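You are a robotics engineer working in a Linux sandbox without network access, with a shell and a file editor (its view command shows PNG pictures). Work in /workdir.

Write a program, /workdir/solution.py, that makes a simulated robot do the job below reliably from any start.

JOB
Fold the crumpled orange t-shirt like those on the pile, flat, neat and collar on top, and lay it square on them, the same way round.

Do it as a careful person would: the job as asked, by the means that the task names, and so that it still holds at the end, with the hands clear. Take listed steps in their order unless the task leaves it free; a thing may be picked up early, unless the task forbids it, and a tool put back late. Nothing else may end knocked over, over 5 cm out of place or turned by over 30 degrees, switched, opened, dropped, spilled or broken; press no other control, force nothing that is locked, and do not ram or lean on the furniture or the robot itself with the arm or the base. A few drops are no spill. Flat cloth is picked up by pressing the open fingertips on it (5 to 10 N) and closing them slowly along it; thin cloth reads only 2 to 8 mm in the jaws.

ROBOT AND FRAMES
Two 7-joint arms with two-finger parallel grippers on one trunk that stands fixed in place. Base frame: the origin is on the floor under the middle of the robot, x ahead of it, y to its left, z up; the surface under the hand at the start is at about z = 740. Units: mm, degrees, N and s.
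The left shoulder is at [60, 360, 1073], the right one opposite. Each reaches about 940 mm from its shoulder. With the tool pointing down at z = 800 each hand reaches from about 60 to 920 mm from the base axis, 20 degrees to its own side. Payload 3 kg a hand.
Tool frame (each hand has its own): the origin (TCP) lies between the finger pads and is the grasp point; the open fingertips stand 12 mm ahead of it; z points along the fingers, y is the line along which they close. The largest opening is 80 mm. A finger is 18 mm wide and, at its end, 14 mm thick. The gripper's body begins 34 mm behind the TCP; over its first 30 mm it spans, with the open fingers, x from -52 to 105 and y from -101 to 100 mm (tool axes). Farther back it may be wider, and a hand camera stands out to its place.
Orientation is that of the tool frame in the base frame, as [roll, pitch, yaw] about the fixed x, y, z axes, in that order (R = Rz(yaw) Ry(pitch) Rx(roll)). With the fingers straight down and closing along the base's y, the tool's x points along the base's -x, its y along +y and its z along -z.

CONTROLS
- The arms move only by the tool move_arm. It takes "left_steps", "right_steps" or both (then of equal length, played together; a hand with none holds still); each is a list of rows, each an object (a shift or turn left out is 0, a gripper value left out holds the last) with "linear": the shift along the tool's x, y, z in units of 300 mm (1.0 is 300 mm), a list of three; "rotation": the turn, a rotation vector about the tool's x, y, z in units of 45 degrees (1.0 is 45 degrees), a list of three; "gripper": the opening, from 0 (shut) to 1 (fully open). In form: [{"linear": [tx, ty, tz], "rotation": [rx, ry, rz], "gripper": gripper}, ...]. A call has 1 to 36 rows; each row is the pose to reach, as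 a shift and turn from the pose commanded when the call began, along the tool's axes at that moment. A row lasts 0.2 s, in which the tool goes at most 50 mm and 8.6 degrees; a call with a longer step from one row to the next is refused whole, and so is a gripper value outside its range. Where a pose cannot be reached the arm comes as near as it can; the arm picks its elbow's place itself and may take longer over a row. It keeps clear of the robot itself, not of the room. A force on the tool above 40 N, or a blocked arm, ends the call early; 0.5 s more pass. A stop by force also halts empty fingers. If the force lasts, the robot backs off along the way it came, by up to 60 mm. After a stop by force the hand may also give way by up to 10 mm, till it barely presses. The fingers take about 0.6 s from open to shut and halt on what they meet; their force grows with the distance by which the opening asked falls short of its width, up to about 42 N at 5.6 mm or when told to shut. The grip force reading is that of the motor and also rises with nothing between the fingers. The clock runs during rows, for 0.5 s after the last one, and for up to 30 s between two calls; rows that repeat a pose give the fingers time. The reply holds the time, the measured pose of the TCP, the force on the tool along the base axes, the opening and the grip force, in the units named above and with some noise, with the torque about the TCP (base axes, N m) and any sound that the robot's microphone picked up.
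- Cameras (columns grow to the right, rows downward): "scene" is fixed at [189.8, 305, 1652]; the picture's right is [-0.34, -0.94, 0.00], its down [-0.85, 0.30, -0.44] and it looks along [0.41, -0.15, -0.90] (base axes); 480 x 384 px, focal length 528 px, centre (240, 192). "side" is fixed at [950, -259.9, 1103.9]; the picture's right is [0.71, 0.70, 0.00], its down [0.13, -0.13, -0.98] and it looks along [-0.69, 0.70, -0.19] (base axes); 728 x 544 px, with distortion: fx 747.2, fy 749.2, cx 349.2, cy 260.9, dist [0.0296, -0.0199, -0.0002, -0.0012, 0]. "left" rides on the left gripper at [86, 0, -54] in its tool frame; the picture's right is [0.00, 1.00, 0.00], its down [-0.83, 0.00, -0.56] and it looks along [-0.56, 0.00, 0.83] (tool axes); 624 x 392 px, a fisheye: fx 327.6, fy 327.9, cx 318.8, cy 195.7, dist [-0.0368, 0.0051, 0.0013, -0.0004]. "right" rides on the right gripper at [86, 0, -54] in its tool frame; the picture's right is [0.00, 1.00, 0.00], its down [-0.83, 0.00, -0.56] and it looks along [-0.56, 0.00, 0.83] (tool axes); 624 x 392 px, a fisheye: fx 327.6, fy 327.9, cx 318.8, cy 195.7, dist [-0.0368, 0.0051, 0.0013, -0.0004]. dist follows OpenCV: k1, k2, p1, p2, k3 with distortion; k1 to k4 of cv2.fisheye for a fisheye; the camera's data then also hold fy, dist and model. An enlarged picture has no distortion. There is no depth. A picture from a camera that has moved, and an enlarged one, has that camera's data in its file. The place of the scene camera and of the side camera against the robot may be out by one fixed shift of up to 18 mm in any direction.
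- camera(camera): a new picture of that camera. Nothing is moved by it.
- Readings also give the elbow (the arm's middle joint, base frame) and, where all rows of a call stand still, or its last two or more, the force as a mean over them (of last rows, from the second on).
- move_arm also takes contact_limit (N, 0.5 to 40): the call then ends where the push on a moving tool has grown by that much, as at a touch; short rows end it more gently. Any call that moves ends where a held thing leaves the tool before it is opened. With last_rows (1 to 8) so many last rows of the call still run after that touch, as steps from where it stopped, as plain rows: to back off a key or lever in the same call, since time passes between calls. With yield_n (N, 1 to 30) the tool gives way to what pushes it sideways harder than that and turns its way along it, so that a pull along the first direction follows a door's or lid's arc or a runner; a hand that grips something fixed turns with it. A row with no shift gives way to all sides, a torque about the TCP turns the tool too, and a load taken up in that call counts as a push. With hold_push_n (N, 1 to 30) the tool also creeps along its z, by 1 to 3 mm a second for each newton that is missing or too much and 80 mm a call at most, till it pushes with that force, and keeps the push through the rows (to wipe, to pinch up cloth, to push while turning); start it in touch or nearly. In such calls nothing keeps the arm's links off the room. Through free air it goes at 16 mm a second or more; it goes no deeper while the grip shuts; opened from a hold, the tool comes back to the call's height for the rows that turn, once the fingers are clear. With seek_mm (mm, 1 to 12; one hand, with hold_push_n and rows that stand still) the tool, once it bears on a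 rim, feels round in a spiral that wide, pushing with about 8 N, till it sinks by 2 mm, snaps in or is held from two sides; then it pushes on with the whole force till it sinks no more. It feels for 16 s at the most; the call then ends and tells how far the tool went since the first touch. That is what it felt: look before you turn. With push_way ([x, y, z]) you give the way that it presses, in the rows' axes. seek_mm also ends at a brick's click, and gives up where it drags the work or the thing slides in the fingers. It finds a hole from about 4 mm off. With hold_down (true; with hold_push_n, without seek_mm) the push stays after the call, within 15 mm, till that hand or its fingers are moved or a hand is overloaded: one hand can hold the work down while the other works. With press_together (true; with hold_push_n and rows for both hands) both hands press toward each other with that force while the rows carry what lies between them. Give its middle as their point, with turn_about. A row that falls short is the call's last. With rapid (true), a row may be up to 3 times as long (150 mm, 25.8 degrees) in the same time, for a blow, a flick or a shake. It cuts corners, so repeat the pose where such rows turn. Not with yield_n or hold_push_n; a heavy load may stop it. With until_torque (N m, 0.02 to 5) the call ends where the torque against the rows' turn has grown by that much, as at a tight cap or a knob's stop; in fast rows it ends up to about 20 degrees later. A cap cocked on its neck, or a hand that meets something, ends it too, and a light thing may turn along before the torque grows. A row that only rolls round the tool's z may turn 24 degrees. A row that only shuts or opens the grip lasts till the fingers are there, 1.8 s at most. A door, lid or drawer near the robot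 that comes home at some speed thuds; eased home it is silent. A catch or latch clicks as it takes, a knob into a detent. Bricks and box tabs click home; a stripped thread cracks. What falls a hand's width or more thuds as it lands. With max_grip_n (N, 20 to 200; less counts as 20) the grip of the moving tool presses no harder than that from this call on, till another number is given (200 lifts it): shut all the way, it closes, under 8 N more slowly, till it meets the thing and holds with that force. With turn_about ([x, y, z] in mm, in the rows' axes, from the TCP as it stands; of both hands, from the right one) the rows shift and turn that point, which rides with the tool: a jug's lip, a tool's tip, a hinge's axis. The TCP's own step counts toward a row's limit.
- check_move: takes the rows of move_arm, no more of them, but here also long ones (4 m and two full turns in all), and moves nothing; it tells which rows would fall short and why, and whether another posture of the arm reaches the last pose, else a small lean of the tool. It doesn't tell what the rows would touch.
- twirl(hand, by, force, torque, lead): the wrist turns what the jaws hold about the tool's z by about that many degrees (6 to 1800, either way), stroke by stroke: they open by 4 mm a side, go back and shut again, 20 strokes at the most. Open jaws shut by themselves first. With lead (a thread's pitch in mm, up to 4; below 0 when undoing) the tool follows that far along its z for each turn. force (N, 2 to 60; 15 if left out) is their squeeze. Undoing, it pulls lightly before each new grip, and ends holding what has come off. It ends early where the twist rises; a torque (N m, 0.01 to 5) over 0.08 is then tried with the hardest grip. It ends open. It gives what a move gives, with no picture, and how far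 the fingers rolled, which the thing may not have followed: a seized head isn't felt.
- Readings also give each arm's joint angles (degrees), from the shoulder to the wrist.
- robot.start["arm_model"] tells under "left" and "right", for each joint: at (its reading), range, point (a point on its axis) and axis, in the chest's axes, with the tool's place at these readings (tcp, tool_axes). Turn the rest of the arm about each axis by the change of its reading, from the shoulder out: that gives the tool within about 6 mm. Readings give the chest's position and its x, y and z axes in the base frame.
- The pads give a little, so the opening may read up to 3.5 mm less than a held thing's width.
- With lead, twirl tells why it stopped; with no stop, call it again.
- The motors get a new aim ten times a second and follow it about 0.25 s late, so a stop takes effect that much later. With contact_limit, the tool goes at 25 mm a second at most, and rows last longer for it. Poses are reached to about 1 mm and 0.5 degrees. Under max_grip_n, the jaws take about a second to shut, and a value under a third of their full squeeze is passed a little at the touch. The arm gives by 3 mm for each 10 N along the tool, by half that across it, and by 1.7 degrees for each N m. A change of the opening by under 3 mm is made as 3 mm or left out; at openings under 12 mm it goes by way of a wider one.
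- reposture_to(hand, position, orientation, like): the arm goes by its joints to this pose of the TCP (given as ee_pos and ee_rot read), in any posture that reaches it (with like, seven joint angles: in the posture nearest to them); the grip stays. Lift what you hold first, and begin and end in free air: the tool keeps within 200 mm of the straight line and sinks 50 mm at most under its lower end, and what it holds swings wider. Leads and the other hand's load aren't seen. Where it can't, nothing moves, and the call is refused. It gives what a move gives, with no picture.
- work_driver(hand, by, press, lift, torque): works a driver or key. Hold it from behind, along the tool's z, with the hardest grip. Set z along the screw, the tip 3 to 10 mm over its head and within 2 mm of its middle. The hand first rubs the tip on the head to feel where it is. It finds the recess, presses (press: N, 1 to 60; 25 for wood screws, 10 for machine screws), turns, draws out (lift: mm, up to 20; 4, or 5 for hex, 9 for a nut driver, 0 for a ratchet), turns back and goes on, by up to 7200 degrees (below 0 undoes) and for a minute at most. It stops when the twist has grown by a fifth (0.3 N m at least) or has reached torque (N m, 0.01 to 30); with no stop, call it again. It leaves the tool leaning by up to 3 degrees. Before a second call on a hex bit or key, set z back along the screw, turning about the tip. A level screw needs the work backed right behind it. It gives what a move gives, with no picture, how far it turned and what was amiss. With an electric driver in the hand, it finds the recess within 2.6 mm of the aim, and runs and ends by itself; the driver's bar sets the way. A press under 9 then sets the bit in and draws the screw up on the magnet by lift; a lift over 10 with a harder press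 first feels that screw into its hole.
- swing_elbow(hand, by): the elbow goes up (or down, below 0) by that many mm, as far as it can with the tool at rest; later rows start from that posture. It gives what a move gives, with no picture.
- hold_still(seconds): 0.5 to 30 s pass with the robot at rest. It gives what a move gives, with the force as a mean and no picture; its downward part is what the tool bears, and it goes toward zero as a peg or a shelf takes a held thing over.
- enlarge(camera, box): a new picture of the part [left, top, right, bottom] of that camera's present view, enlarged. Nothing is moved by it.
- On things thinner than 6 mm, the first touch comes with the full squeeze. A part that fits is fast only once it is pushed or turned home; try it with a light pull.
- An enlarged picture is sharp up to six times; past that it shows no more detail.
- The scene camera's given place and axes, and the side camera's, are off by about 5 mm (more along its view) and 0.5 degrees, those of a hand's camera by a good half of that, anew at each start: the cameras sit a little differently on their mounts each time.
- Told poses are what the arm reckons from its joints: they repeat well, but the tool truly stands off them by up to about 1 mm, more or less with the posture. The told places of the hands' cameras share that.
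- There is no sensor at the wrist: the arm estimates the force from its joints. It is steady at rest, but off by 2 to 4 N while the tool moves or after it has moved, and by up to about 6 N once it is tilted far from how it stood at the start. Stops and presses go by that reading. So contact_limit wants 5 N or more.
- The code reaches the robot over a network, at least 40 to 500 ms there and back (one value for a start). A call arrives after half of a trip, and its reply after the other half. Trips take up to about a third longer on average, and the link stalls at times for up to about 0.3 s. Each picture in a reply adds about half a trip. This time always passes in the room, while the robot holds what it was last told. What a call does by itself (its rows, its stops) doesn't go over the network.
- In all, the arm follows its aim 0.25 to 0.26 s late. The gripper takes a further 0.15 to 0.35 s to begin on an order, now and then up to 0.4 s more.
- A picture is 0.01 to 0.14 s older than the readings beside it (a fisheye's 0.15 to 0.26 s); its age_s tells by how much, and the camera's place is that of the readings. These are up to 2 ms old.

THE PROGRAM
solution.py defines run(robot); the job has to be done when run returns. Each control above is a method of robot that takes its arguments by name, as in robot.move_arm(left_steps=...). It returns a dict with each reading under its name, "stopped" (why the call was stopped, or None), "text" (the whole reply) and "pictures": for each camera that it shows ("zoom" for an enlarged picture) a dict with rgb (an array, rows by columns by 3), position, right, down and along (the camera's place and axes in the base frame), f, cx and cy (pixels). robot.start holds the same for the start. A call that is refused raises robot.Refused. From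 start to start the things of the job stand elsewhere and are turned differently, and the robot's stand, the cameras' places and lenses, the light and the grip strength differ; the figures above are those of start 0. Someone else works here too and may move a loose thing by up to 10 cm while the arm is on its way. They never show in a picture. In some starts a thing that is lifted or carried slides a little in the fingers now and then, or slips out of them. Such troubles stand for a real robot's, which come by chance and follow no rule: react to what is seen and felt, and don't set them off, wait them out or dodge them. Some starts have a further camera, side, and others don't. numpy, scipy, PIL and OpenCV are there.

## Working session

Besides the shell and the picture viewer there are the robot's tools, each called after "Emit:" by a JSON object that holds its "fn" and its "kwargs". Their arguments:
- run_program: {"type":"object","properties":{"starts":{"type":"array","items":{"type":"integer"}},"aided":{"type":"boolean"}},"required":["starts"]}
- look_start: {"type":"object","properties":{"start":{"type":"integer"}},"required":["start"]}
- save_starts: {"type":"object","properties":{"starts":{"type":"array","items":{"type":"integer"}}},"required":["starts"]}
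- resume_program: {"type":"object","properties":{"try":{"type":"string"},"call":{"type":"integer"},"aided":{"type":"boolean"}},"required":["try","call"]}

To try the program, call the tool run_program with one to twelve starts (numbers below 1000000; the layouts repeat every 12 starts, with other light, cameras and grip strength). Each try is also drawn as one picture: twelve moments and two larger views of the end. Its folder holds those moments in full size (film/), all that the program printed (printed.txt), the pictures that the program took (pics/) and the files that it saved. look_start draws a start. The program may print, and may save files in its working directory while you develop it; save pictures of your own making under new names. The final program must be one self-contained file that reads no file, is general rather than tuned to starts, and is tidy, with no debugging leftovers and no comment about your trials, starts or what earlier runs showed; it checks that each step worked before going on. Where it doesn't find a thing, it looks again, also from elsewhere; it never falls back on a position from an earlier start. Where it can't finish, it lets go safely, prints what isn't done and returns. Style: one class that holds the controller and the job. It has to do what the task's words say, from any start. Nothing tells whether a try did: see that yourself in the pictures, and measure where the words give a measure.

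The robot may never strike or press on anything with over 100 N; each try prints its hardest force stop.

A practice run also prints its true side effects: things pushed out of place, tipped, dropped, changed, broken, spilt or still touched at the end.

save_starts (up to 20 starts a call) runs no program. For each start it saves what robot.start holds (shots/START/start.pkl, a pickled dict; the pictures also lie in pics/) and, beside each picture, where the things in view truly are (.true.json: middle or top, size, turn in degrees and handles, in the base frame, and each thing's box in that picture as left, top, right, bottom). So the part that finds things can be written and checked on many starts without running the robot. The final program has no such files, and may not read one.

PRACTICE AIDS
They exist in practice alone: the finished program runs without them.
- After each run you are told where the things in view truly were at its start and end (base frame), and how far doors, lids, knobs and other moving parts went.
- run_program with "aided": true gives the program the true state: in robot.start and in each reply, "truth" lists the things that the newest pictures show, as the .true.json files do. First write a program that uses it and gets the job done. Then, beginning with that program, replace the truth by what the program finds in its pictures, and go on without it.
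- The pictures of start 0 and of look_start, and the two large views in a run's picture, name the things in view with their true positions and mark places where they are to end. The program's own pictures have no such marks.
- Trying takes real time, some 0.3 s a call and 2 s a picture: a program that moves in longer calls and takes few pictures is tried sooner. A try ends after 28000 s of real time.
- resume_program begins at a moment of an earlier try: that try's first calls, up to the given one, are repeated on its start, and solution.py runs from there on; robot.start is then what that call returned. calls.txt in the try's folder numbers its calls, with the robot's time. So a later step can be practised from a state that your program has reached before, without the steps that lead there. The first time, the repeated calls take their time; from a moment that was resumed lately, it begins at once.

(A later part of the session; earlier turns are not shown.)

```bash
cd /workdir && cut -c1-360 runs/044_start76/log.txt | sed -n '131,400p' | grep -E '!!|STEP|SETB' | cut -c1-300; echo; grep -n -A75 'STEP lay_on_pile' runs/044_start83/log.txt | cut -c1-330 | tail -150
```

```text
STEP open_out 1 False
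  #105 t=215.7 (1829) l[578,230,952] F[0,-2,0] o40.7 j[14,129,44,-74] r[570,-346,922] F[2,-1,-1] o80.2 j[53,140,38,-133] !! ['right hand SHORT: row 1']
STEP take_tip 0 False
  #117 t=240.2 (1935) l[588,373,1292] F[0,-3,1] o80.2 j[6,72,114,-1] r[738,-106,755] F[0,-1,6] o4.2 j[10,79,45,-89] !! ['right hand SHORT: row 1']
  #118 t=241.4 (1953) l[588,373,1290] F[0,-1,-1] o80.2 j[6,72,114,-1] r[739,-117,811] F[2,-2,2] o2.3 j[11,83,48,-88] !! ['stopped in row 3 (right hand): the force on the tool passed its limit at 48 N (the readings are from after the stop); the commanded pose is now the measured one']
  #120 t=247.2 (2022) l[571,346,922] F[-1,-4,2] o80.2 j[-2,140,46,-135] r[740,-118,828] F[4,-4,-12] o2.3 j[10,81,52,-86] !! ['stopped in row 5 (right hand): the force on the tool passed its limit at 46 N (the readings are from after the stop); the commanded pose is now the measured one']
  #121 t=248.2 (2038) l[571,344,920] F[0,-6,-2] o80.2 j[-2,140,46,-135] r[740,-120,840] F[1,-4,-2] o0.0 j[11,81,54,-86] !! ['stopped in row 3 (right hand): the force on the tool passed its limit at 51 N (the readings are from after the stop); the commanded pose is now the measured one']
SETBACK the shirt slipped from the right hand
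STEP take_tip 0 False
  #132 t=272.5 (2219) l[565,394,1293] F[0,-2,0] o80.2 j[4,78,113,-4] r[734,-120,868] F[2,0,0] o0.0 j[13,84,54,-98] !! ['stopped in row 5 (right hand): the force on the tool passed its limit at 46 N (the readings are from after the stop); the commanded pose is now the measured one']
SETBACK the shirt slipped from the right hand
STEP take_tip 0 False
  #143 t=292.2 (2342) l[588,313,1292] F[0,-2,-1] o80.2 j[8,71,114,6] r[745,-116,960] F[1,-2,-1] o0.0 j[12,79,63,-73] !! ['stopped in row 5 (right hand): the held thing left the tool; the commanded pose is now the measured one']
SETBACK the shirt slipped from the right hand
STEP take_tip 0 False
  #154 t=312.0 (2465) l[653,436,1292] F[2,-1,1] o80.2 j[4,47,119,-7] r[746,-122,807] F[-1,-2,-7] o2.7 j[12,80,50,-84] !! ['stopped in row 4 (right hand): the force on the tool passed its limit at 46 N (the readings are from after the stop); the commanded pose is now the measured one']
  #156 t=317.8 (2528) l[570,346,922] F[1,-3,0] o80.2 j[5,140,46,-134] r[746,-122,819] F[1,-3,-14] o2.7 j[12,80,52,-82] !! ['stopped in row 4 (right hand): the force on the tool passed its limit at 46 N (the readings are from after the stop); the commanded pose is now the measured one']
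SETBACK an arm could not follow its way
STEP open_out 0 False
  #157 t=319.6 (2549) l[570,346,922] F[1,-2,0] o80.2 j[5,140,46,-134] r[745,-126,823] F[3,0,-14] o2.7 j[12,80,53,-82] !! ['stopped in row 2 (right hand): the force on the tool passed its limit at 46 N (the readings are from after the stop); the commanded pose is now the measured one']
  #159 t=322.5 (2580) l[570,347,922] F[2,-2,1] o80.2 j[4,140,46,-134] r[745,-125,827] F[2,-2,-16] o2.7 j[12,80,54,-81] !! ['stopped in row 4 (right hand): the force on the tool passed its limit at 49 N (the readings are from after the stop); the commanded pose is now the measured one']
SETBACK an arm could not follow its way
STEP open_out 0 False
  #160 t=323.5 (2592) l[570,347,923] F[0,-3,0] o80.2 j[4,140,46,-134] r[742,-127,839] F[2,-2,-13] o2.3 j[12,80,55,-81] !! ['stopped in row 2 (right hand): the force on the tool passed its limit at 50 N (the readings are from after the stop); the commanded pose is now the measured one']
  #162 t=326.4 (2622) l[570,347,923] F[-1,-4,-1] o80.2 j[4,140,46,-134] r[743,-126,849] F[4,-1,-15] o1.9 j[12,79,57,-80] !! ['stopped in row 4 (right hand): the force on the tool passed its limit at 50 N (the readings are from after the stop); the commanded pose is now the measured one']
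SETBACK an arm could not follow its way
STEP open_out 0 False
  #163 t=327.5 (2636) l[570,346,922] F[1,-5,0] o80.2 j[4,140,46,-134] r[741,-129,874] F[1,-1,-4] o0.0 j[12,80,60,-80] !! ['stopped in row 3 (right hand): the force on the tool passed its limit at 46 N (the readings are from after the stop); the commanded pose is now the measured one']
SETBACK the shirt slipped from the right hand
STEP take_tip 0 False
  #174 t=351.1 (2787) l[501,289,1294] F[-2,-1,3] o80.2 j[21,92,110,6] r[734,-125,828] F[3,-2,-11] o2.3 j[13,85,49,-79] !! ['stopped in row 4 (right hand): the force on the tool passed its limit at 43 N (the readings are from after the stop); the commanded pose is now the measured one']
  #176 t=357.1 (2859) l[570,345,921] F[1,-3,1] o80.2 j[0,140,46,-135] r[736,-124,834] F[4,-3,-11] o2.3 j[12,84,51,-78] !! ['stopped in row 4 (right hand): the force on the tool passed its limit at 51 N (the readings are from after the stop); the commanded pose is now the measured one']
  #177 t=358.8 (2879) l[570,345,921] F[0,-2,1] o80.2 j[0,140,46,-135] r[736,-124,841] F[4,-2,-14] o2.3 j[12,84,52,-77] !! ['stopped in row 3 (right hand): the force on the tool passed its limit at 51 N (the readings are from after the stop); the commanded pose is now the measured one']
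SETBACK an arm could not follow its way
  #178 t=359.9 (2894) l[569,345,921] F[-1,-3,1] o80.2 j[0,140,46,-135] r[734,-126,869] F[0,-3,-1] o0.0 j[13,84,54,-77] !! ['stopped in row 3 (right hand): the force on the tool passed its limit at 44 N (the readings are from after the stop); the commanded pose is now the measured one']

141:STEP lay_on_pile 1 True
142-  #99 t=235.0 (1611) l[481,380,1291] F[2,0,-1] o80.0 j[4,97,110,-3] r[490,-635,1293] F[2,0,0] o80.0 j[-20,80,110,-32]
143-pile [ 522. -643.] 0.0 [352. 278.]
144-aside 355 498.0
145-  #102 t=240.3 (1618) l[481,380,1291] F[-1,-1,-1] o80.0 j[3,97,110,-4] r[532,-828,903] F[-1,1,1] o80.0 j[-18,100,50,-141]
146-share right 12.9 1951
147-  #104 t=243.2 (1621) l[481,380,1291] F[1,-1,-3] o80.0 j[3,97,110,-4] r[532,-822,759] F[1,1,2] o80.0 j[-14,99,36,-144]
148-  #105 t=251.4 (1630) l[481,380,1291] F[0,0,-2] o80.0 j[3,97,110,-4] r[532,-481,759] F[0,0,1] o80.0 j[-11,137,16,-117]
149-  #106 t=253.3 (1633) l[481,380,1291] F[0,1,-2] o80.0 j[3,97,110,-4] r[531,-443,758] F[1,-1,2] o80.0 j[-11,138,15,-112]
150-  #108 t=256.4 (1637) l[481,380,1291] F[2,2,-1] o80.0 j[3,97,110,-4] r[531,-491,909] F[1,-1,0] o80.0 j[-22,140,35,-107]
151-  #109 t=257.7 (1638) l[481,380,1291] F[1,1,-1] o80.0 j[3,97,110,-4] r[531,-491,978] F[1,0,0] o80.0 j[-22,137,46,-103]
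152-  #110 t=261.5 (1641) l[480,380,1292] F[2,0,-2] o80.0 j[3,97,110,-4] r[489,-287,1291] F[2,0,0] o80.0 j[1,95,109,9]
153-pile [ 524.  -286.7] 0.9 [350.1 274.7]
154-map 8 after call 112
155-packet [527.7  26.1] 90.6 347.0 280.8 1.0
156-corners [ 323. -108.] [330. 113.]
157-  #113 t=269.9 (1649) l[632,323,847] F[1,-2,0] o80.0 j[7,120,38,-192] r[410,326,847] F[0,0,2] o80.0 j[15,67,59,81]
158-share left 2.0 1963
159-bite left -8.0 -7.0
160-share right 2.6 1963
161-bite right -1.0 -1.0
162-  #116 t=273.1 (1658) l[638,313,789] F[1,1,1] o80.0 j[7,118,32,-191] r[411,325,789] F[0,1,2] o80.0 j[13,65,55,83]
163-  #117 t=277.3 (1710) l[638,313,758] F[-1,-1,3] o80.0 j[7,116,29,-191] r[411,326,759] F[0,0,4] o80.0 j[12,62,54,83]
164-  #118 t=278.9 (1732) l[637,313,758] F[0,-2,3] o80.0 j[7,117,29,-191] r[411,325,757] F[-1,2,11] o80.0 j[13,62,53,82]
165-  #119 t=280.0 (1749) l[637,313,757] F[0,-3,5] o80.0 j[8,117,29,-192] r[412,325,759] F[-1,1,6] o80.0 j[13,64,52,83]
166-  #120 t=282.7 (1787) l[635,304,757] F[1,0,7] o76.8 j[8,117,29,-190] r[412,325,759] F[-1,1,5] o80.0 j[13,64,52,83]
167-dip left 0.2
168-dip right 2.1
169-  #121 t=284.6 (1817) l[634,294,758] F[3,5,5] o55.0 j[9,117,28,-189] r[412,314,759] F[1,3,5] o54.9 j[12,67,51,83]
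170-dip left 1.9
171-dip right 1.9
172-  #122 t=286.6 (1849) l[631,284,758] F[1,4,8] o34.8 j[10,117,29,-190] r[412,304,759] F[0,3,8] o33.7 j[12,69,52,84]
173-dip left 2.0
174-dip right 2.2
175-  #123 t=289.1 (1899) l[629,272,759] F[3,4,13] o8.1 j[16,117,30,-195] r[413,291,761] F[1,3,10] o8.5 j[11,65,60,82]
176-  #124 t=290.2 (1925) l[629,272,759] F[3,4,13] o8.1 j[16,117,30,-195] r[413,291,761] F[2,3,10] o8.5 j[11,65,60,82]
177-  #125 t=292.9 (1992) l[628,246,853] F[-1,2,-4] o7.4 j[6,104,64,-169] r[410,243,853] F[0,2,0] o5.3 j[19,94,44,77]
178-share left 0.0 116
179-share right 100.0 116
180-  #130 t=297.9 (2078) l[628,260,765] F[1,1,5] o7.5 j[15,117,31,-195] r[412,278,766] F[1,1,4] o5.3 j[10,71,58,83]
181-  #131 t=305.1 (2202) l[628,261,767] F[1,-1,-1] o40.4 j[15,117,31,-195] r[412,278,764] F[1,0,2] o40.0 j[10,71,58,83]
182-  #132 t=307.6 (2237) l[626,340,844] F[2,-1,0] o40.4 j[23,120,40,-198] r[411,358,844] F[0,2,2] o40.3 j[10,48,67,79]
183-SETBACK a shoulder stayed on the table
184-  #133 t=314.5 (2243) l[528,246,1290] F[0,0,-1] o80.0 j[21,85,111,13] r[492,-253,1288] F[1,0,0] o80.0 j[-4,94,109,13]
185-pile [ 523.6 -285.7] 1.3 [350.1 274.4]
186-map 9 after call 135
187:STEP lay_on_pile 1 True
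188-  #136 t=318.0 (2249) l[481,380,1292] F[1,-3,-2] o80.0 j[11,97,110,-5] r[494,-286,1292] F[0,2,0] o80.0 j[-6,94,110,10]
189-pile [ 523.8 -288.2] 2.0 [351.9 275.8]
190-aside 0 145.5
191-map 10 after call 138
192-packet [515.3  30.6] 87.2 324.0 281.8 0.8
193-corners [ 305. -104.] [317. 113.]
194-  #139 t=326.4 (2259) l[633,300,849] F[0,-1,0] o80.0 j[14,120,38,-190] r[417,324,848] F[0,1,1] o80.0 j[12,65,60,83]
195-share left 8.6 1966
196-bite left -12.0 -6.0
197-share right 9.0 1966
198-bite right 5.0 0.0
199-  #142 t=329.7 (2271) l[636,287,788] F[1,1,-2] o80.0 j[13,118,32,-187] r[418,330,788] F[0,1,2] o80.0 j[11,61,57,83]
200-  #143 t=333.8 (2325) l[636,286,758] F[2,0,2] o80.0 j[13,116,29,-187] r[418,330,759] F[0,0,5] o80.0 j[10,58,56,83]
201-  #144 t=335.3 (2347) l[636,286,758] F[2,0,2] o80.0 j[13,116,29,-187] r[418,330,757] F[2,1,11] o80.0 j[10,57,56,83]
202-  #145 t=336.5 (2368) l[636,287,758] F[2,0,4] o80.0 j[13,116,29,-188] r[417,329,759] F[0,0,6] o80.0 j[10,60,54,84]
203-  #146 t=339.4 (2413) l[627,257,758] F[1,-1,5] o77.1 j[14,117,28,-184] r[417,329,759] F[0,0,5] o80.0 j[10,60,54,84]
204-dip left 0.3
205-dip right 2.0
206-  #147 t=341.6 (2448) l[625,247,758] F[2,2,7] o55.2 j[14,118,28,-184] r[417,318,759] F[0,2,7] o56.0 j[10,64,53,85]
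207-dip left 2.1
208-dip right 2.0
209-  #148 t=343.5 (2479) l[622,237,758] F[1,3,8] o33.4 j[17,118,28,-185] r[417,308,759] F[2,2,7] o34.2 j[9,66,54,85]
210-dip left 2.0
211-dip right 1.8
212-  #149 t=346.7 (2542) l[619,225,758] F[2,2,11] o10.1 j[22,118,28,-189] r[415,295,759] F[0,4,8] o7.2 j[9,62,62,84]
213-  #150 t=347.8 (2566) l[619,225,758] F[2,2,10] o10.1 j[22,118,28,-189] r[415,295,759] F[0,4,8] o7.2 j[9,62,62,84]
214-  #151 t=350.0 (2616) l[618,232,847] F[-2,-1,-5] o9.6 j[12,105,62,-168] r[405,244,830] F[1,22,-32] o6.5 j[16,94,43,80]
215-SETBACK an arm could not follow its way
216-  #152 t=351.5 (2650) l[619,233,848] F[-1,1,-1] o39.6 j[12,105,63,-168] r[406,244,830] F[1,22,-32] o6.5 j[16,94,43,80]
217-  #153 t=354.2 (2690) l[619,232,928] F[0,2,-3] o39.6 j[14,104,71,-168] r[406,244,830] F[1,21,-32] o6.5 j[16,94,43,80]
218-STEP open_out 1 True
219-swing
220-  #154 t=355.5 (2709) l[619,232,928] F[0,2,-3] o39.6 j[14,104,71,-168] r[406,244,830] F[2,21,-32] o6.5 j[16,94,43,80] !! ['right hand SHORT: row 1']
221-  #155 t=357.0 (2734) l[618,231,929] F[1,1,0] o39.6 j[14,104,71,-168] r[405,245,836] F[-1,3,0] o5.1 j[11,94,42,77] !! ['stopped in row 2 (right hand): the force on the tool passed its limit at 43 N (the readings are from after the stop); the commanded pose is now the measured one']
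222-  #156 t=361.9 (2795) l[569,347,920] F[2,-3,0] o79.6 j[10,140,45,-135] r[406,244,832] F[0,2,0] o5.1 j[11,94,42,77]
223-  #157 t=367.9 (2884) l[569,346,921] F[1,-1,0] o79.6 j[10,140,45,-135] r[691,69,1349] F[-8,8,-17] o4.3 j[22,51,69,-34] !! ['stopped in row 21 (right hand): the force on the tool passed its limit at 43 N (the readings are from after the stop); the commanded pose is now the measured one']
224-SETBACK an arm could not follow its way
225-STEP open_out 0 False
226-  #158 t=369.3 (2898) l[571,345,923] F[0,0,-1] o79.6 j[10,140,45,-135] r[690,69,1348] F[-6,6,-15] o4.3 j[22,52,69,-34]
227-  #159 t=372.2 (2929) l[570,345,922] F[4,-1,0] o79.6 j[10,140,45,-135] r[703,65,1360] F[-9,8,-21] o4.4 j[23,53,64,-40] !! ['stopped in row 5 (right hand): the force on the tool passed its limit at 46 N (the readings are from after the stop); the commanded pose is now the measured one']
228-SETBACK an arm could not follow its way
229-STEP open_out 0 False
230-  #160 t=373.5 (2943) l[570,347,922] F[2,-2,-1] o79.6 j[10,140,45,-135] r[702,65,1358] F[-9,9,-21] o4.4 j[23,54,64,-40]
231-  #161 t=376.1 (2970) l[570,346,922] F[2,1,0] o79.6 j[10,140,45,-135] r[709,64,1360] F[-10,8,-22] o4.4 j[23,53,63,-44] !! ['stopped in row 5 (right hand): the force on the tool passed its limit at 45 N (the readings are from after the stop); the commanded pose is now the measured one']
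232-SETBACK an arm could not follow its way
233-STEP open_out 0 False
234-  #162 t=377.5 (2982) l[570,346,922] F[2,0,0] o79.6 j[10,140,45,-135] r[708,65,1359] F[-9,8,-22] o4.4 j[23,54,62,-44]
235-  #163 t=379.5 (3003) l[570,346,922] F[1,-2,1] o79.6 j[10,140,45,-135] r[715,63,1362] F[-9,10,-24] o4.4 j[24,51,63,-47] !! ['stopped in row 5 (right hand): the force on the tool passed its limit at 44 N (the readings are from after the stop); the commanded pose is now the measured one']
236-SETBACK an arm could not follow its way
237-STEP open_out 0 False
238-  #164 t=380.9 (3015) l[570,346,922] F[1,-2,1] o79.6 j[10,140,45,-135] r[714,64,1360] F[-10,9,-23] o4.4 j[24,52,62,-47]
239-  #165 t=382.6 (3033) l[570,345,923] F[2,-1,1] o79.6 j[10,140,45,-135] r[718,63,1362] F[-13,9,-25] o4.4 j[24,50,63,-49] !! ['stopped in row 4 (right hand): the force on the tool passed its limit at 43 N (the readings are from after the stop); the commanded pose is now the measured one']
240-SETBACK an arm could not follow its way
241-STEP open_out 0 False
242-  #166 t=383.9 (3046) l[570,346,922] F[2,-1,1] o79.6 j[10,140,45,-135] r[719,65,1360] F[-11,10,-24] o4.4 j[24,49,63,-49]
243-  #167 t=385.5 (3062) l[570,345,922] F[3,-1,0] o79.6 j[10,140,45,-135] r[722,65,1360] F[-12,9,-24] o4.4 j[24,48,63,-50] !! ['stopped in row 4 (right hand): the force on the tool passed its limit at 44 N (the readings are from after the stop); the commanded pose is now the measured one']
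244-SETBACK an arm could not follow its way
245-  #168 t=386.9 (3075) l[570,346,922] F[2,-1,2] o79.6 j[10,140,45,-135] r[723,66,1359] F[-10,8,-24] o4.4 j[24,48,63,-50]
246-  #169 t=388.5 (3091) l[569,345,922] F[1,-3,1] o79.6 j[10,140,45,-135] r[726,65,1359] F[-12,10,-26] o4.4 j[24,47,62,-52] !! ['stopped in row 4 (right hand): the force on the tool passed its limit at 43 N (the readings are from after the stop); the commanded pose is now the measured one']
247-  #170 t=391.9 (3146) l[570,346,922] F[4,-2,2] o79.6 j[10,140,45,-135] r[543,-104,909] F[1,2,0] o80.0 j[17,115,66,-33]
248-  #171 t=394.0 (3148) l[570,346,922] F[4,-2,0] o79.6 j[10,140,45,-135] r[529,-104,902] F[-1,1,1] o80.0 j[-16,117,62,-42]
249-  #172 t=396.1 (3150) l[570,346,922] F[3,-2,0] o79.6 j[10,140,45,-135] r[529,-110,758] F[-1,1,1] o80.0 j[-14,116,47,-37]
250-  #173 t=400.8 (3157) l[570,346,922] F[3,-1,0] o79.6 j[10,140,45,-135] r[528,-192,761] F[0,2,0] o80.0 j[-19,125,40,-40]
251-  #175 t=403.9 (3161) l[570,346,922] F[1,-2,1] o79.6 j[10,140,45,-135] r[526,-142,912] F[0,1,-1] o80.0 j[-16,122,60,-43]
252-  #176 t=405.2 (3162) l[570,346,980] F[1,0,-1] o79.6 j[9,140,48,-126] r[526,-142,980] F[1,1,2] o80.0 j[-16,120,69,-46]
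253-  #177 t=409.0 (3165) l[479,379,1293] F[0,0,-3] o79.6 j[21,98,110,-7] r[495,-345,1292] F[0,0,0] o80.0 j[-28,94,110,6]
254-  #178 t=411.1 (3167) l[480,380,1292] F[0,-2,-1] o79.6 j[21,97,110,-7] r[496,-344,1292] F[0,0,0] o80.0 j[-1,94,110,2]
255-pile [ 524.1 -345.6] 2.6 [349.9 272.9]
256-  #181 t=416.3 (3173) l[479,380,1292] F[1,0,-1] o79.6 j[21,97,110,-7] r[527,-164,902] F[1,0,1] o80.0 j[10,128,51,-45]
257-  #182 t=418.5 (3175) l[479,380,1292] F[1,-1,-2] o79.6 j[21,97,110,-7] r[528,-169,757] F[0,1,2] o80.0 j[5,126,36,-34]
258-  #183 t=432.4 (3196) l[479,380,1292] F[1,-1,-1] o79.6 j[21,97,110,-7] r[525,-491,758] F[0,3,1] o80.0 j[-12,136,17,-54]
259-  #185 t=435.5 (3200) l[480,379,1292] F[0,-2,-1] o79.6 j[21,97,110,-7] r[522,-443,908] F[0,0,0] o80.0 j[-4,144,36,-69]
260-  #186 t=436.8 (3201) l[480,379,1292] F[-1,-2,0] o79.6 j[21,97,110,-7] r[522,-444,980] F[0,1,1] o80.0 j[-3,142,45,-76]
261-  #187 t=441.3 (3205) l[480,381,1292] F[2,-1,-2] o79.6 j[21,97,110,-7] r[506,-643,1291] F[0,0,0] o80.0 j[-14,76,110,-32]
262-pile [ 534.  -640.9] 2.9 [349.8 274.3]
```

View /workdir/runs/044_start83/film.png

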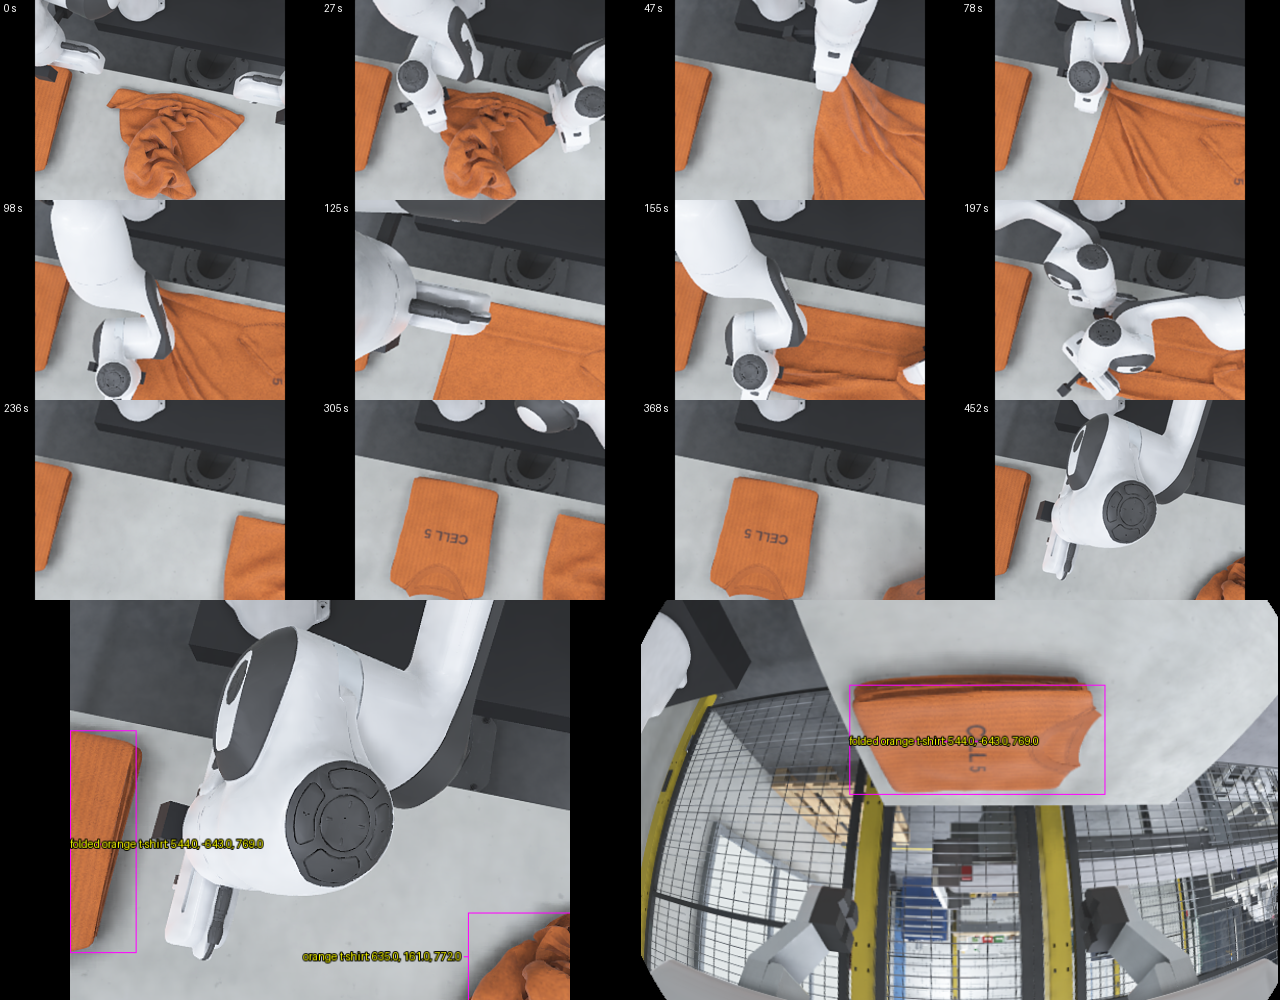

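```bash
cd /workdir && ls runs/044_start76/pics | tr '\n' ' ' | cut -c1-1500; echo; ls runs/044_start83/pics | tr '\n' ' ' | cut -c1-2500; ls runs/044_start83 | tr '\n' ' '; echo; grep -c 'passed its limit' runs/*/log.txt | grep -v ':0' | tr '\n' ' '; cat tmp/tiles.py; grep -E '^(STEP|SETBACK|lay flaws|map|chest|hem|spots|work|table|touch|shoulder|ink)' runs/044_start81/log.txt | uniq | head -90
```

```text
000_left.json 000_left.png 000_right.json 000_right.png 000_scene.json 000_scene.png 000_side.json 000_side.png 002_left.json 002_left.png 003_right.json 003_right.png 006_left.json 006_left.png 007_right.json 007_right.png 009_left.json 009_left.png 010_right.json 010_right.png 022_side.json 022_side.png 031_left.json 031_left.png 034_left.json 034_left.png 049_left.json 049_left.png 050_right.json 050_right.png 053_left.json 053_left.png 054_right.json 054_right.png 072_left.json 072_left.png 073_right.json 073_right.png 075_left.json 075_left.png 077_right.json 077_right.png 093_left.json 093_left.png 094_right.json 094_right.png 096_left.json 096_left.png 097_right.json 097_right.png 110_left.json 110_left.png 125_right.json 125_right.png 126_left.json 126_left.png 127_right.json 127_right.png 137_left.json 137_left.png 138_right.json 138_right.png 140_right.json 140_right.png 154_left.json 154_left.png 155_right.json 155_right.png 157_right.json 157_right.png 166_left.json 166_left.png 167_right.json 167_right.png 170_right.json 170_right.png 179_left.json 179_left.png 180_right.json 180_right.png 182_right.json 182_right.png 201_left.json 201_left.png 202_right.json 202_right.png 204_right.json 204_right.png 218_right.json 218_right.png 

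000_left.json 000_left.png 000_right.json 000_right.png 000_scene.json 000_scene.png 000_side.json 000_side.png 002_left.json 002_left.png 003_right.json 003_right.png 006_left.json 006_left.png 007_right.json 007_right.png 010_left.json 010_left.png 011_right.json 011_right.png 022_side.json 022_side.png 030_left.json 030_left.png 033_left.json 033_left.png 048_left.json 048_left.png 049_right.json 049_right.png 052_left.json 052_left.png 053_right.json 053_right.png 070_left.json 070_left.png 071_right.json 071_right.png 074_left.json 074_left.png 075_right.json 075_right.png 084_side.json 084_side.png 090_left.json 090_left.png 091_right.json 091_right.png 096_left.json 096_left.png 097_right.json 097_right.png 109_side.json 109_side.png 114_left.json 114_left.png 115_right.json 115_right.png 117_side.json 117_side.png 124_left.json 124_left.png 125_right.json 125_right.png 127_left.json 127_left.png 128_right.json 128_right.png 131_right.json 131_right.png 136_side.json 136_side.png 140_left.json 140_left.png 141_right.json 141_right.png 144_left.json 144_left.png 145_right.json 145_right.png 157_left.json 157_left.png 158_right.json 158_right.png 159_left.json 159_left.png 160_right.json 160_right.png 166_left.json 166_left.png 167_right.json 167_right.png 169_left.json 169_left.png 170_right.json 170_right.png 173_left.json 173_left.png 174_right.json 174_right.png 210_side.json 210_side.png 216_left.json 216_left.png 217_right.json 217_right.png 222_side.json 222_side.png 226_left.json 226_left.png 227_right.json 227_right.png 230_right.json 230_right.png 
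calls.txt end_side.png film film.png full.txt hands08_1.png log.txt map01.png map02.png map03.png map04.png map05.png map06.png map07.png map08.png map09.png map10.png pics printed.txt snap01_1.png snap04_1.png snap05_1.png snap06_1.png snap07_1.png snap10_1.png snap10_2.png solution.py 
runs/005_start2/log.txt:2 runs/014_start0/log.txt:1 runs/018_start1/log.txt:3 runs/019_start0/log.txt:1 runs/019_start1/log.txt:1 runs/019_start2/log.txt:1 runs/019_start3/log.txt:1 runs/019_start5/log.txt:1 runs/019_start6/log.txt:1 runs/019_start8/log.txt:1 runs/020_start1/log.txt:3 runs/020_start2/log.txt:1 runs/020_start4/log.txt:2 runs/020_start5/log.txt:3 runs/020_start6/log.txt:3 runs/021_start0/log.txt:1 runs/021_start14/log.txt:2 runs/021_start2/log.txt:1 runs/022_start0/log.txt:1 runs/022_start3/log.txt:115 runs/024_start34/log.txt:1 runs/026_start10/log.txt:1 runs/028_start24/log.txt:1 runs/029_start11/log.txt:3 runs/029_start5/log.txt:1 runs/034_start0/log.txt:3 runs/034_start10/log.txt:2 runs/035_start1/log.txt:1 runs/035_start2/log.txt:1 runs/035_start5/log.txt:1 runs/036_start1/log.txt:1 runs/036_start2/log.txt:1 runs/036_start6/log.txt:1 runs/037_start10/log.txt:1 runs/037_start13/log.txt:1 runs/037_start18/log.txt:1 runs/042_start49/log.txt:1 runs/042_start53/log.txt:1 runs/042_start54/log.txt:1 runs/042_start59/log.txt:1 runs/044_start76/log.txt:18 runs/044_start83/log.txt:8 import sys, cv2, numpy as np, os
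# usage: grid.py RUN starts(comma) maps(comma) [zoom]  -> one row per start
Z=float(sys.argv[2]); C=int(sys.argv[1])
def tile(f,W,H=340):
    if not os.path.exists(f): return np.zeros((int(H*Z),int(W*Z),3),np.uint8)
    a=cv2.imread(f,-1); m=a[...,3]==255; im=a[...,:3].astype(np.float32)
    r,c=np.nonzero(m); c0=int(np.clip((c.min()+c.max()-W)//2,0,im.shape[1]-W)); r0=int(np.clip((r.min()+r.max()-H)//2,0,im.shape[0]-H))
    im=im[r0:r0+H,c0:c0+W]; im=np.clip(im+1.0*(im-cv2.GaussianBlur(im,(0,0),5))*m[r0:r0+H,c0:c0+W,None],0,255).astype(np.uint8)
    im=cv2.resize(im,(int(W*Z),int(H*Z)),interpolation=cv2.INTER_CUBIC)
    for x in range(200,1100,100):
        rr=int(((1200-x)/2-r0)*Z); cv2.putText(im,str(x),(0,rr+4),0,0.3,(255,0,0),1)
        for y in range(-1000,1100,100):
            cc=int(((1050-y)/2-c0)*Z); cv2.drawMarker(im,(cc,rr),(255,80,0),cv2.MARKER_CROSS,4,1)
            if x==1000: cv2.putText(im,str(y),(cc-10,10),0,0.3,(255,0,0),1)
    cv2.putText(im,f.replace('runs/','').replace('.png',''),(3,im.shape[0]-5),0,0.45,(255,0,255),1); return im
T=[]
for a in sys.argv[3:]:
    r,ss,ks=a.split(':'); T+=[tile(f'runs/{r}_start{s}/map{int(k):02d}.png',400,330) for s in ss.split(',') for k in ks.split(',')]
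T+=[0*T[0]]*(-len(T)%C)
cv2.imwrite('tmp/c.png',np.vstack([np.hstack(T[i:i+C]) for i in range(0,len(T),C)]))
table 270.0 618.0 -676.0
work [ 530. -164.]
map 1 after call 6
STEP shake_out 0 False
map 2 after call 23
chest [814. 190.] 3.0 72.509094 1.4876797
ink 0
shoulder [736.  66.] [ -84.4 -119.7] True
touch 310.0 585.6
work [ 530. -160.]
map 3 after call 37
chest [456. 506.] 94.5 43.571808 67.06458
ink 7
STEP fold_near_side 0 False
chest [456. 506.] 94.5 43.571808 67.06458
hem [ 670.5 -142.7] 81.5 2.6 1.7
spots [612.6 454.1] [ 581.4 -103. ] 558.0
touch 310.0 610.0
work [ 530.  -161.5]
map 4 after call 74
chest [442. 488.] 94.5 59.44605 58.138786
ink 0
chest [442. 488.] 94.5 59.44605 58.138786
hem [ 722.5 -166.6] 92.1 0.8 0.0
lay flaws [1.4 0.8 2.9 1.2 0.1 0.  0.6]
STEP fold_near_side 1 True
chest [442. 488.] 94.5 59.44605 58.138786
hem [ 722.5 -166.6] 92.1 0.8 0.0
spots [598.4 438.1] [ 627.7 -147. ] 585.9
touch 310.0 615.0
work [ 530. -160.]
map 5 after call 92
chest [480. 526.] 88.5 91.76315 49.134644
ink 84
STEP fold_near_side 2 False
chest [480. 526.] 88.5 91.76315 49.134644
hem [ 716.  -146.8] 89.3 6.2 -1.0
spots [630.2 457. ] [ 622.2 -123.7] 580.8
touch 310.0 613.0
work [ 530. -160.]
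map 6 after call 126
chest [490. 518.] 88.5 66.21156 47.36551
ink 0
chest [490. 518.] 88.5 66.21156 47.36551
hem [ 759.3 -146.8] 93.3 7.1 1.1
lay flaws [1.1 1.  3.  0.3 0.5 0.2 0.3]
STEP fold_near_side 3 True
chest [490. 518.] 88.5 66.21156 47.36551
hem [ 759.3 -146.8] 93.3 7.1 1.1
spots [640.3 451. ] [ 664.1 -128.2] 579.8
touch 310.0 613.0
work [ 530. -160.]
map 7 after call 144
chest [454. 530.] 87.0 69.17269 42.854904
ink 0
STEP fold_near_side 4 False
chest [454. 530.] 87.0 69.17269 42.854904
hem [ 709.  -144.9] 90.0 7.0 -1.8
spots [602.5 460.1] [ 615.  -124.9] 585.2
touch 310.0 618.0
work [ 530.  -161.6]
map 8 after call 172
chest [502. 494.] 87.0 76.649254 40.750423
ink 2
chest [502. 494.] 87.0 76.649254 40.750423
hem [ 717.5 -188.7] 87.7 5.8 -1.4
lay flaws [0.8 1.1 2.4 1.2 0.4 0.3 0.7]
STEP fold_near_side 5 True
chest [502. 494.] 87.0 76.649254 40.750423
hem [ 717.5 -188.7] 87.7 5.8 -1.4
spots [650.2 418.1] [ 624.5 -162.8] 581.5
touch 310.0 610.0
work [ 530. -160.]
map 9 after call 195
chest [464. 522.] 85.5 69.3869 39.51299
ink 0
STEP fold_near_side 6 False
chest [464. 522.] 85.5 69.3869 39.51299
hem [ 705.5 -155. ] 89.6 7.0 -1.0
spots [610.6 447.3] [ 611.6 -132.4] 579.6
touch 310.0 615.0
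work [ 530. -160.]
map 10 after call 215
chest [496. 516.] 85.5 62.80066 45.59072
ink 0
chest [496. 516.] 85.5 62.80066 45.59072
hem [ 749.9 -147.5] 90.7 2.4 -3.7
lay flaws [1.2 1.  2.5 0.3 0.2 0.7 0.4]
STEP fold_near_side 7 True
chest [496. 516.] 85.5 62.80066 45.59072
```

```bash
cd /workdir && cat > tmp/v1.py <<'E'
import cv2, numpy as np
fs=['76/pics/077_right','76/pics/097_right','76/pics/140_right','76/pics/157_right','76/pics/170_right','76/pics/204_right','83/pics/145_right','83/pics/158_right','83/pics/174_right']
T=[cv2.resize(cv2.imread('runs/044_start'+f+'.png')[60:360,150:480],(495,450),interpolation=cv2.INTER_CUBIC) for f in fs]
for t,f in zip(T,fs): cv2.putText(t,f,(4,14),0,0.5,(255,0,255),1)
cv2.imwrite('tmp/d.png',np.vstack([np.hstack(T[i:i+3]) for i in (0,3,6)]))
E
python tmp/v1.py; python tmp/tiles.py 4 1.0 044:81:2,3,4,5,6,7,8,9,10,11,12,13; grep -m12 'passed its limit' runs/022_start3/log.txt | cut -c1-220
```

```text
  #18 t=45.0 (22) l[481,381,1412] F[-1,1,0] o79.9 j[-3,63,132,-3] r[514,-706,1270] F[-2,6,2] o79.9 j[-2,85,92,-72] !! ['stopped in row 7 (right hand): the force on the tool passed its limit at 48 N (the readings are from
  #19 t=46.0 (22) l[481,380,1412] F[-1,0,0] o79.9 j[-3,63,132,-3] r[515,-708,1267] F[0,1,1] o79.9 j[-2,86,90,-72] !! ['stopped (right hand): the force on the tool passed its limit at 40 N (the readings are from after the
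  #20 t=47.0 (23) l[480,381,1412] F[-1,0,0] o79.9 j[-3,63,132,-3] r[516,-708,1265] F[-1,2,1] o79.9 j[-2,86,90,-73] !! ['stopped in row 2 (right hand): the force on the tool passed its limit at 40 N (the readings are from
  #21 t=48.0 (23) l[481,381,1412] F[0,0,0] o79.9 j[-3,63,132,-3] r[518,-711,1250] F[-1,2,1] o79.9 j[-2,90,86,-76] !! ['stopped in row 2 (right hand): the force on the tool passed its limit at 40 N (the readings are from 
  #22 t=49.0 (24) l[481,380,1412] F[0,1,0] o79.9 j[-3,63,132,-3] r[518,-712,1247] F[-1,1,1] o79.9 j[-2,90,86,-76] !! ['stopped in row 2 (right hand): the force on the tool passed its limit at 40 N (the readings are from 
  #27 t=59.1 (28) l[481,380,1412] F[0,0,0] o79.9 j[-2,63,132,-3] r[512,-701,1283] F[-2,4,2] o79.9 j[3,81,97,-66] !! ['stopped in row 6 (right hand): the force on the tool passed its limit at 40 N (the readings are from a
  #28 t=60.2 (29) l[481,380,1412] F[-1,0,0] o79.9 j[-2,63,132,-3] r[514,-702,1281] F[-2,3,0] o79.9 j[3,81,96,-67] !! ['stopped (right hand): the force on the tool passed its limit at 40 N (the readings are from after the
  #29 t=61.4 (30) l[481,380,1412] F[-1,0,1] o79.9 j[-2,63,132,-3] r[517,-706,1255] F[-2,7,1] o79.9 j[3,87,90,-72] !! ['stopped in row 3 (right hand): the force on the tool passed its limit at 40 N (the readings are from 
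  #30 t=62.4 (30) l[481,380,1412] F[-1,0,1] o79.9 j[-2,63,132,-3] r[518,-706,1254] F[-1,3,1] o79.9 j[3,87,90,-72] !! ['stopped in row 2 (right hand): the force on the tool passed its limit at 40 N (the readings are from 
  #31 t=63.4 (31) l[481,380,1412] F[-2,1,0] o79.9 j[-2,63,132,-3] r[521,-711,1235] F[0,3,1] o79.9 j[2,91,86,-76] !! ['stopped in row 3 (right hand): the force on the tool passed its limit at 40 N (the readings are from a
  #36 t=72.4 (35) l[480,381,1412] F[0,0,0] o79.9 j[-3,64,131,-3] r[509,-699,1293] F[0,2,2] o79.9 j[5,79,98,-64] !! ['stopped in row 6 (right hand): the force on the tool passed its limit at 40 N (the readings are from af
  #37 t=73.5 (36) l[480,381,1412] F[0,0,1] o79.9 j[-3,64,131,-3] r[511,-700,1290] F[-1,3,2] o79.9 j[5,80,97,-65] !! ['stopped (right hand): the force on the tool passed its limit at 40 N (the readings are from after the 
```

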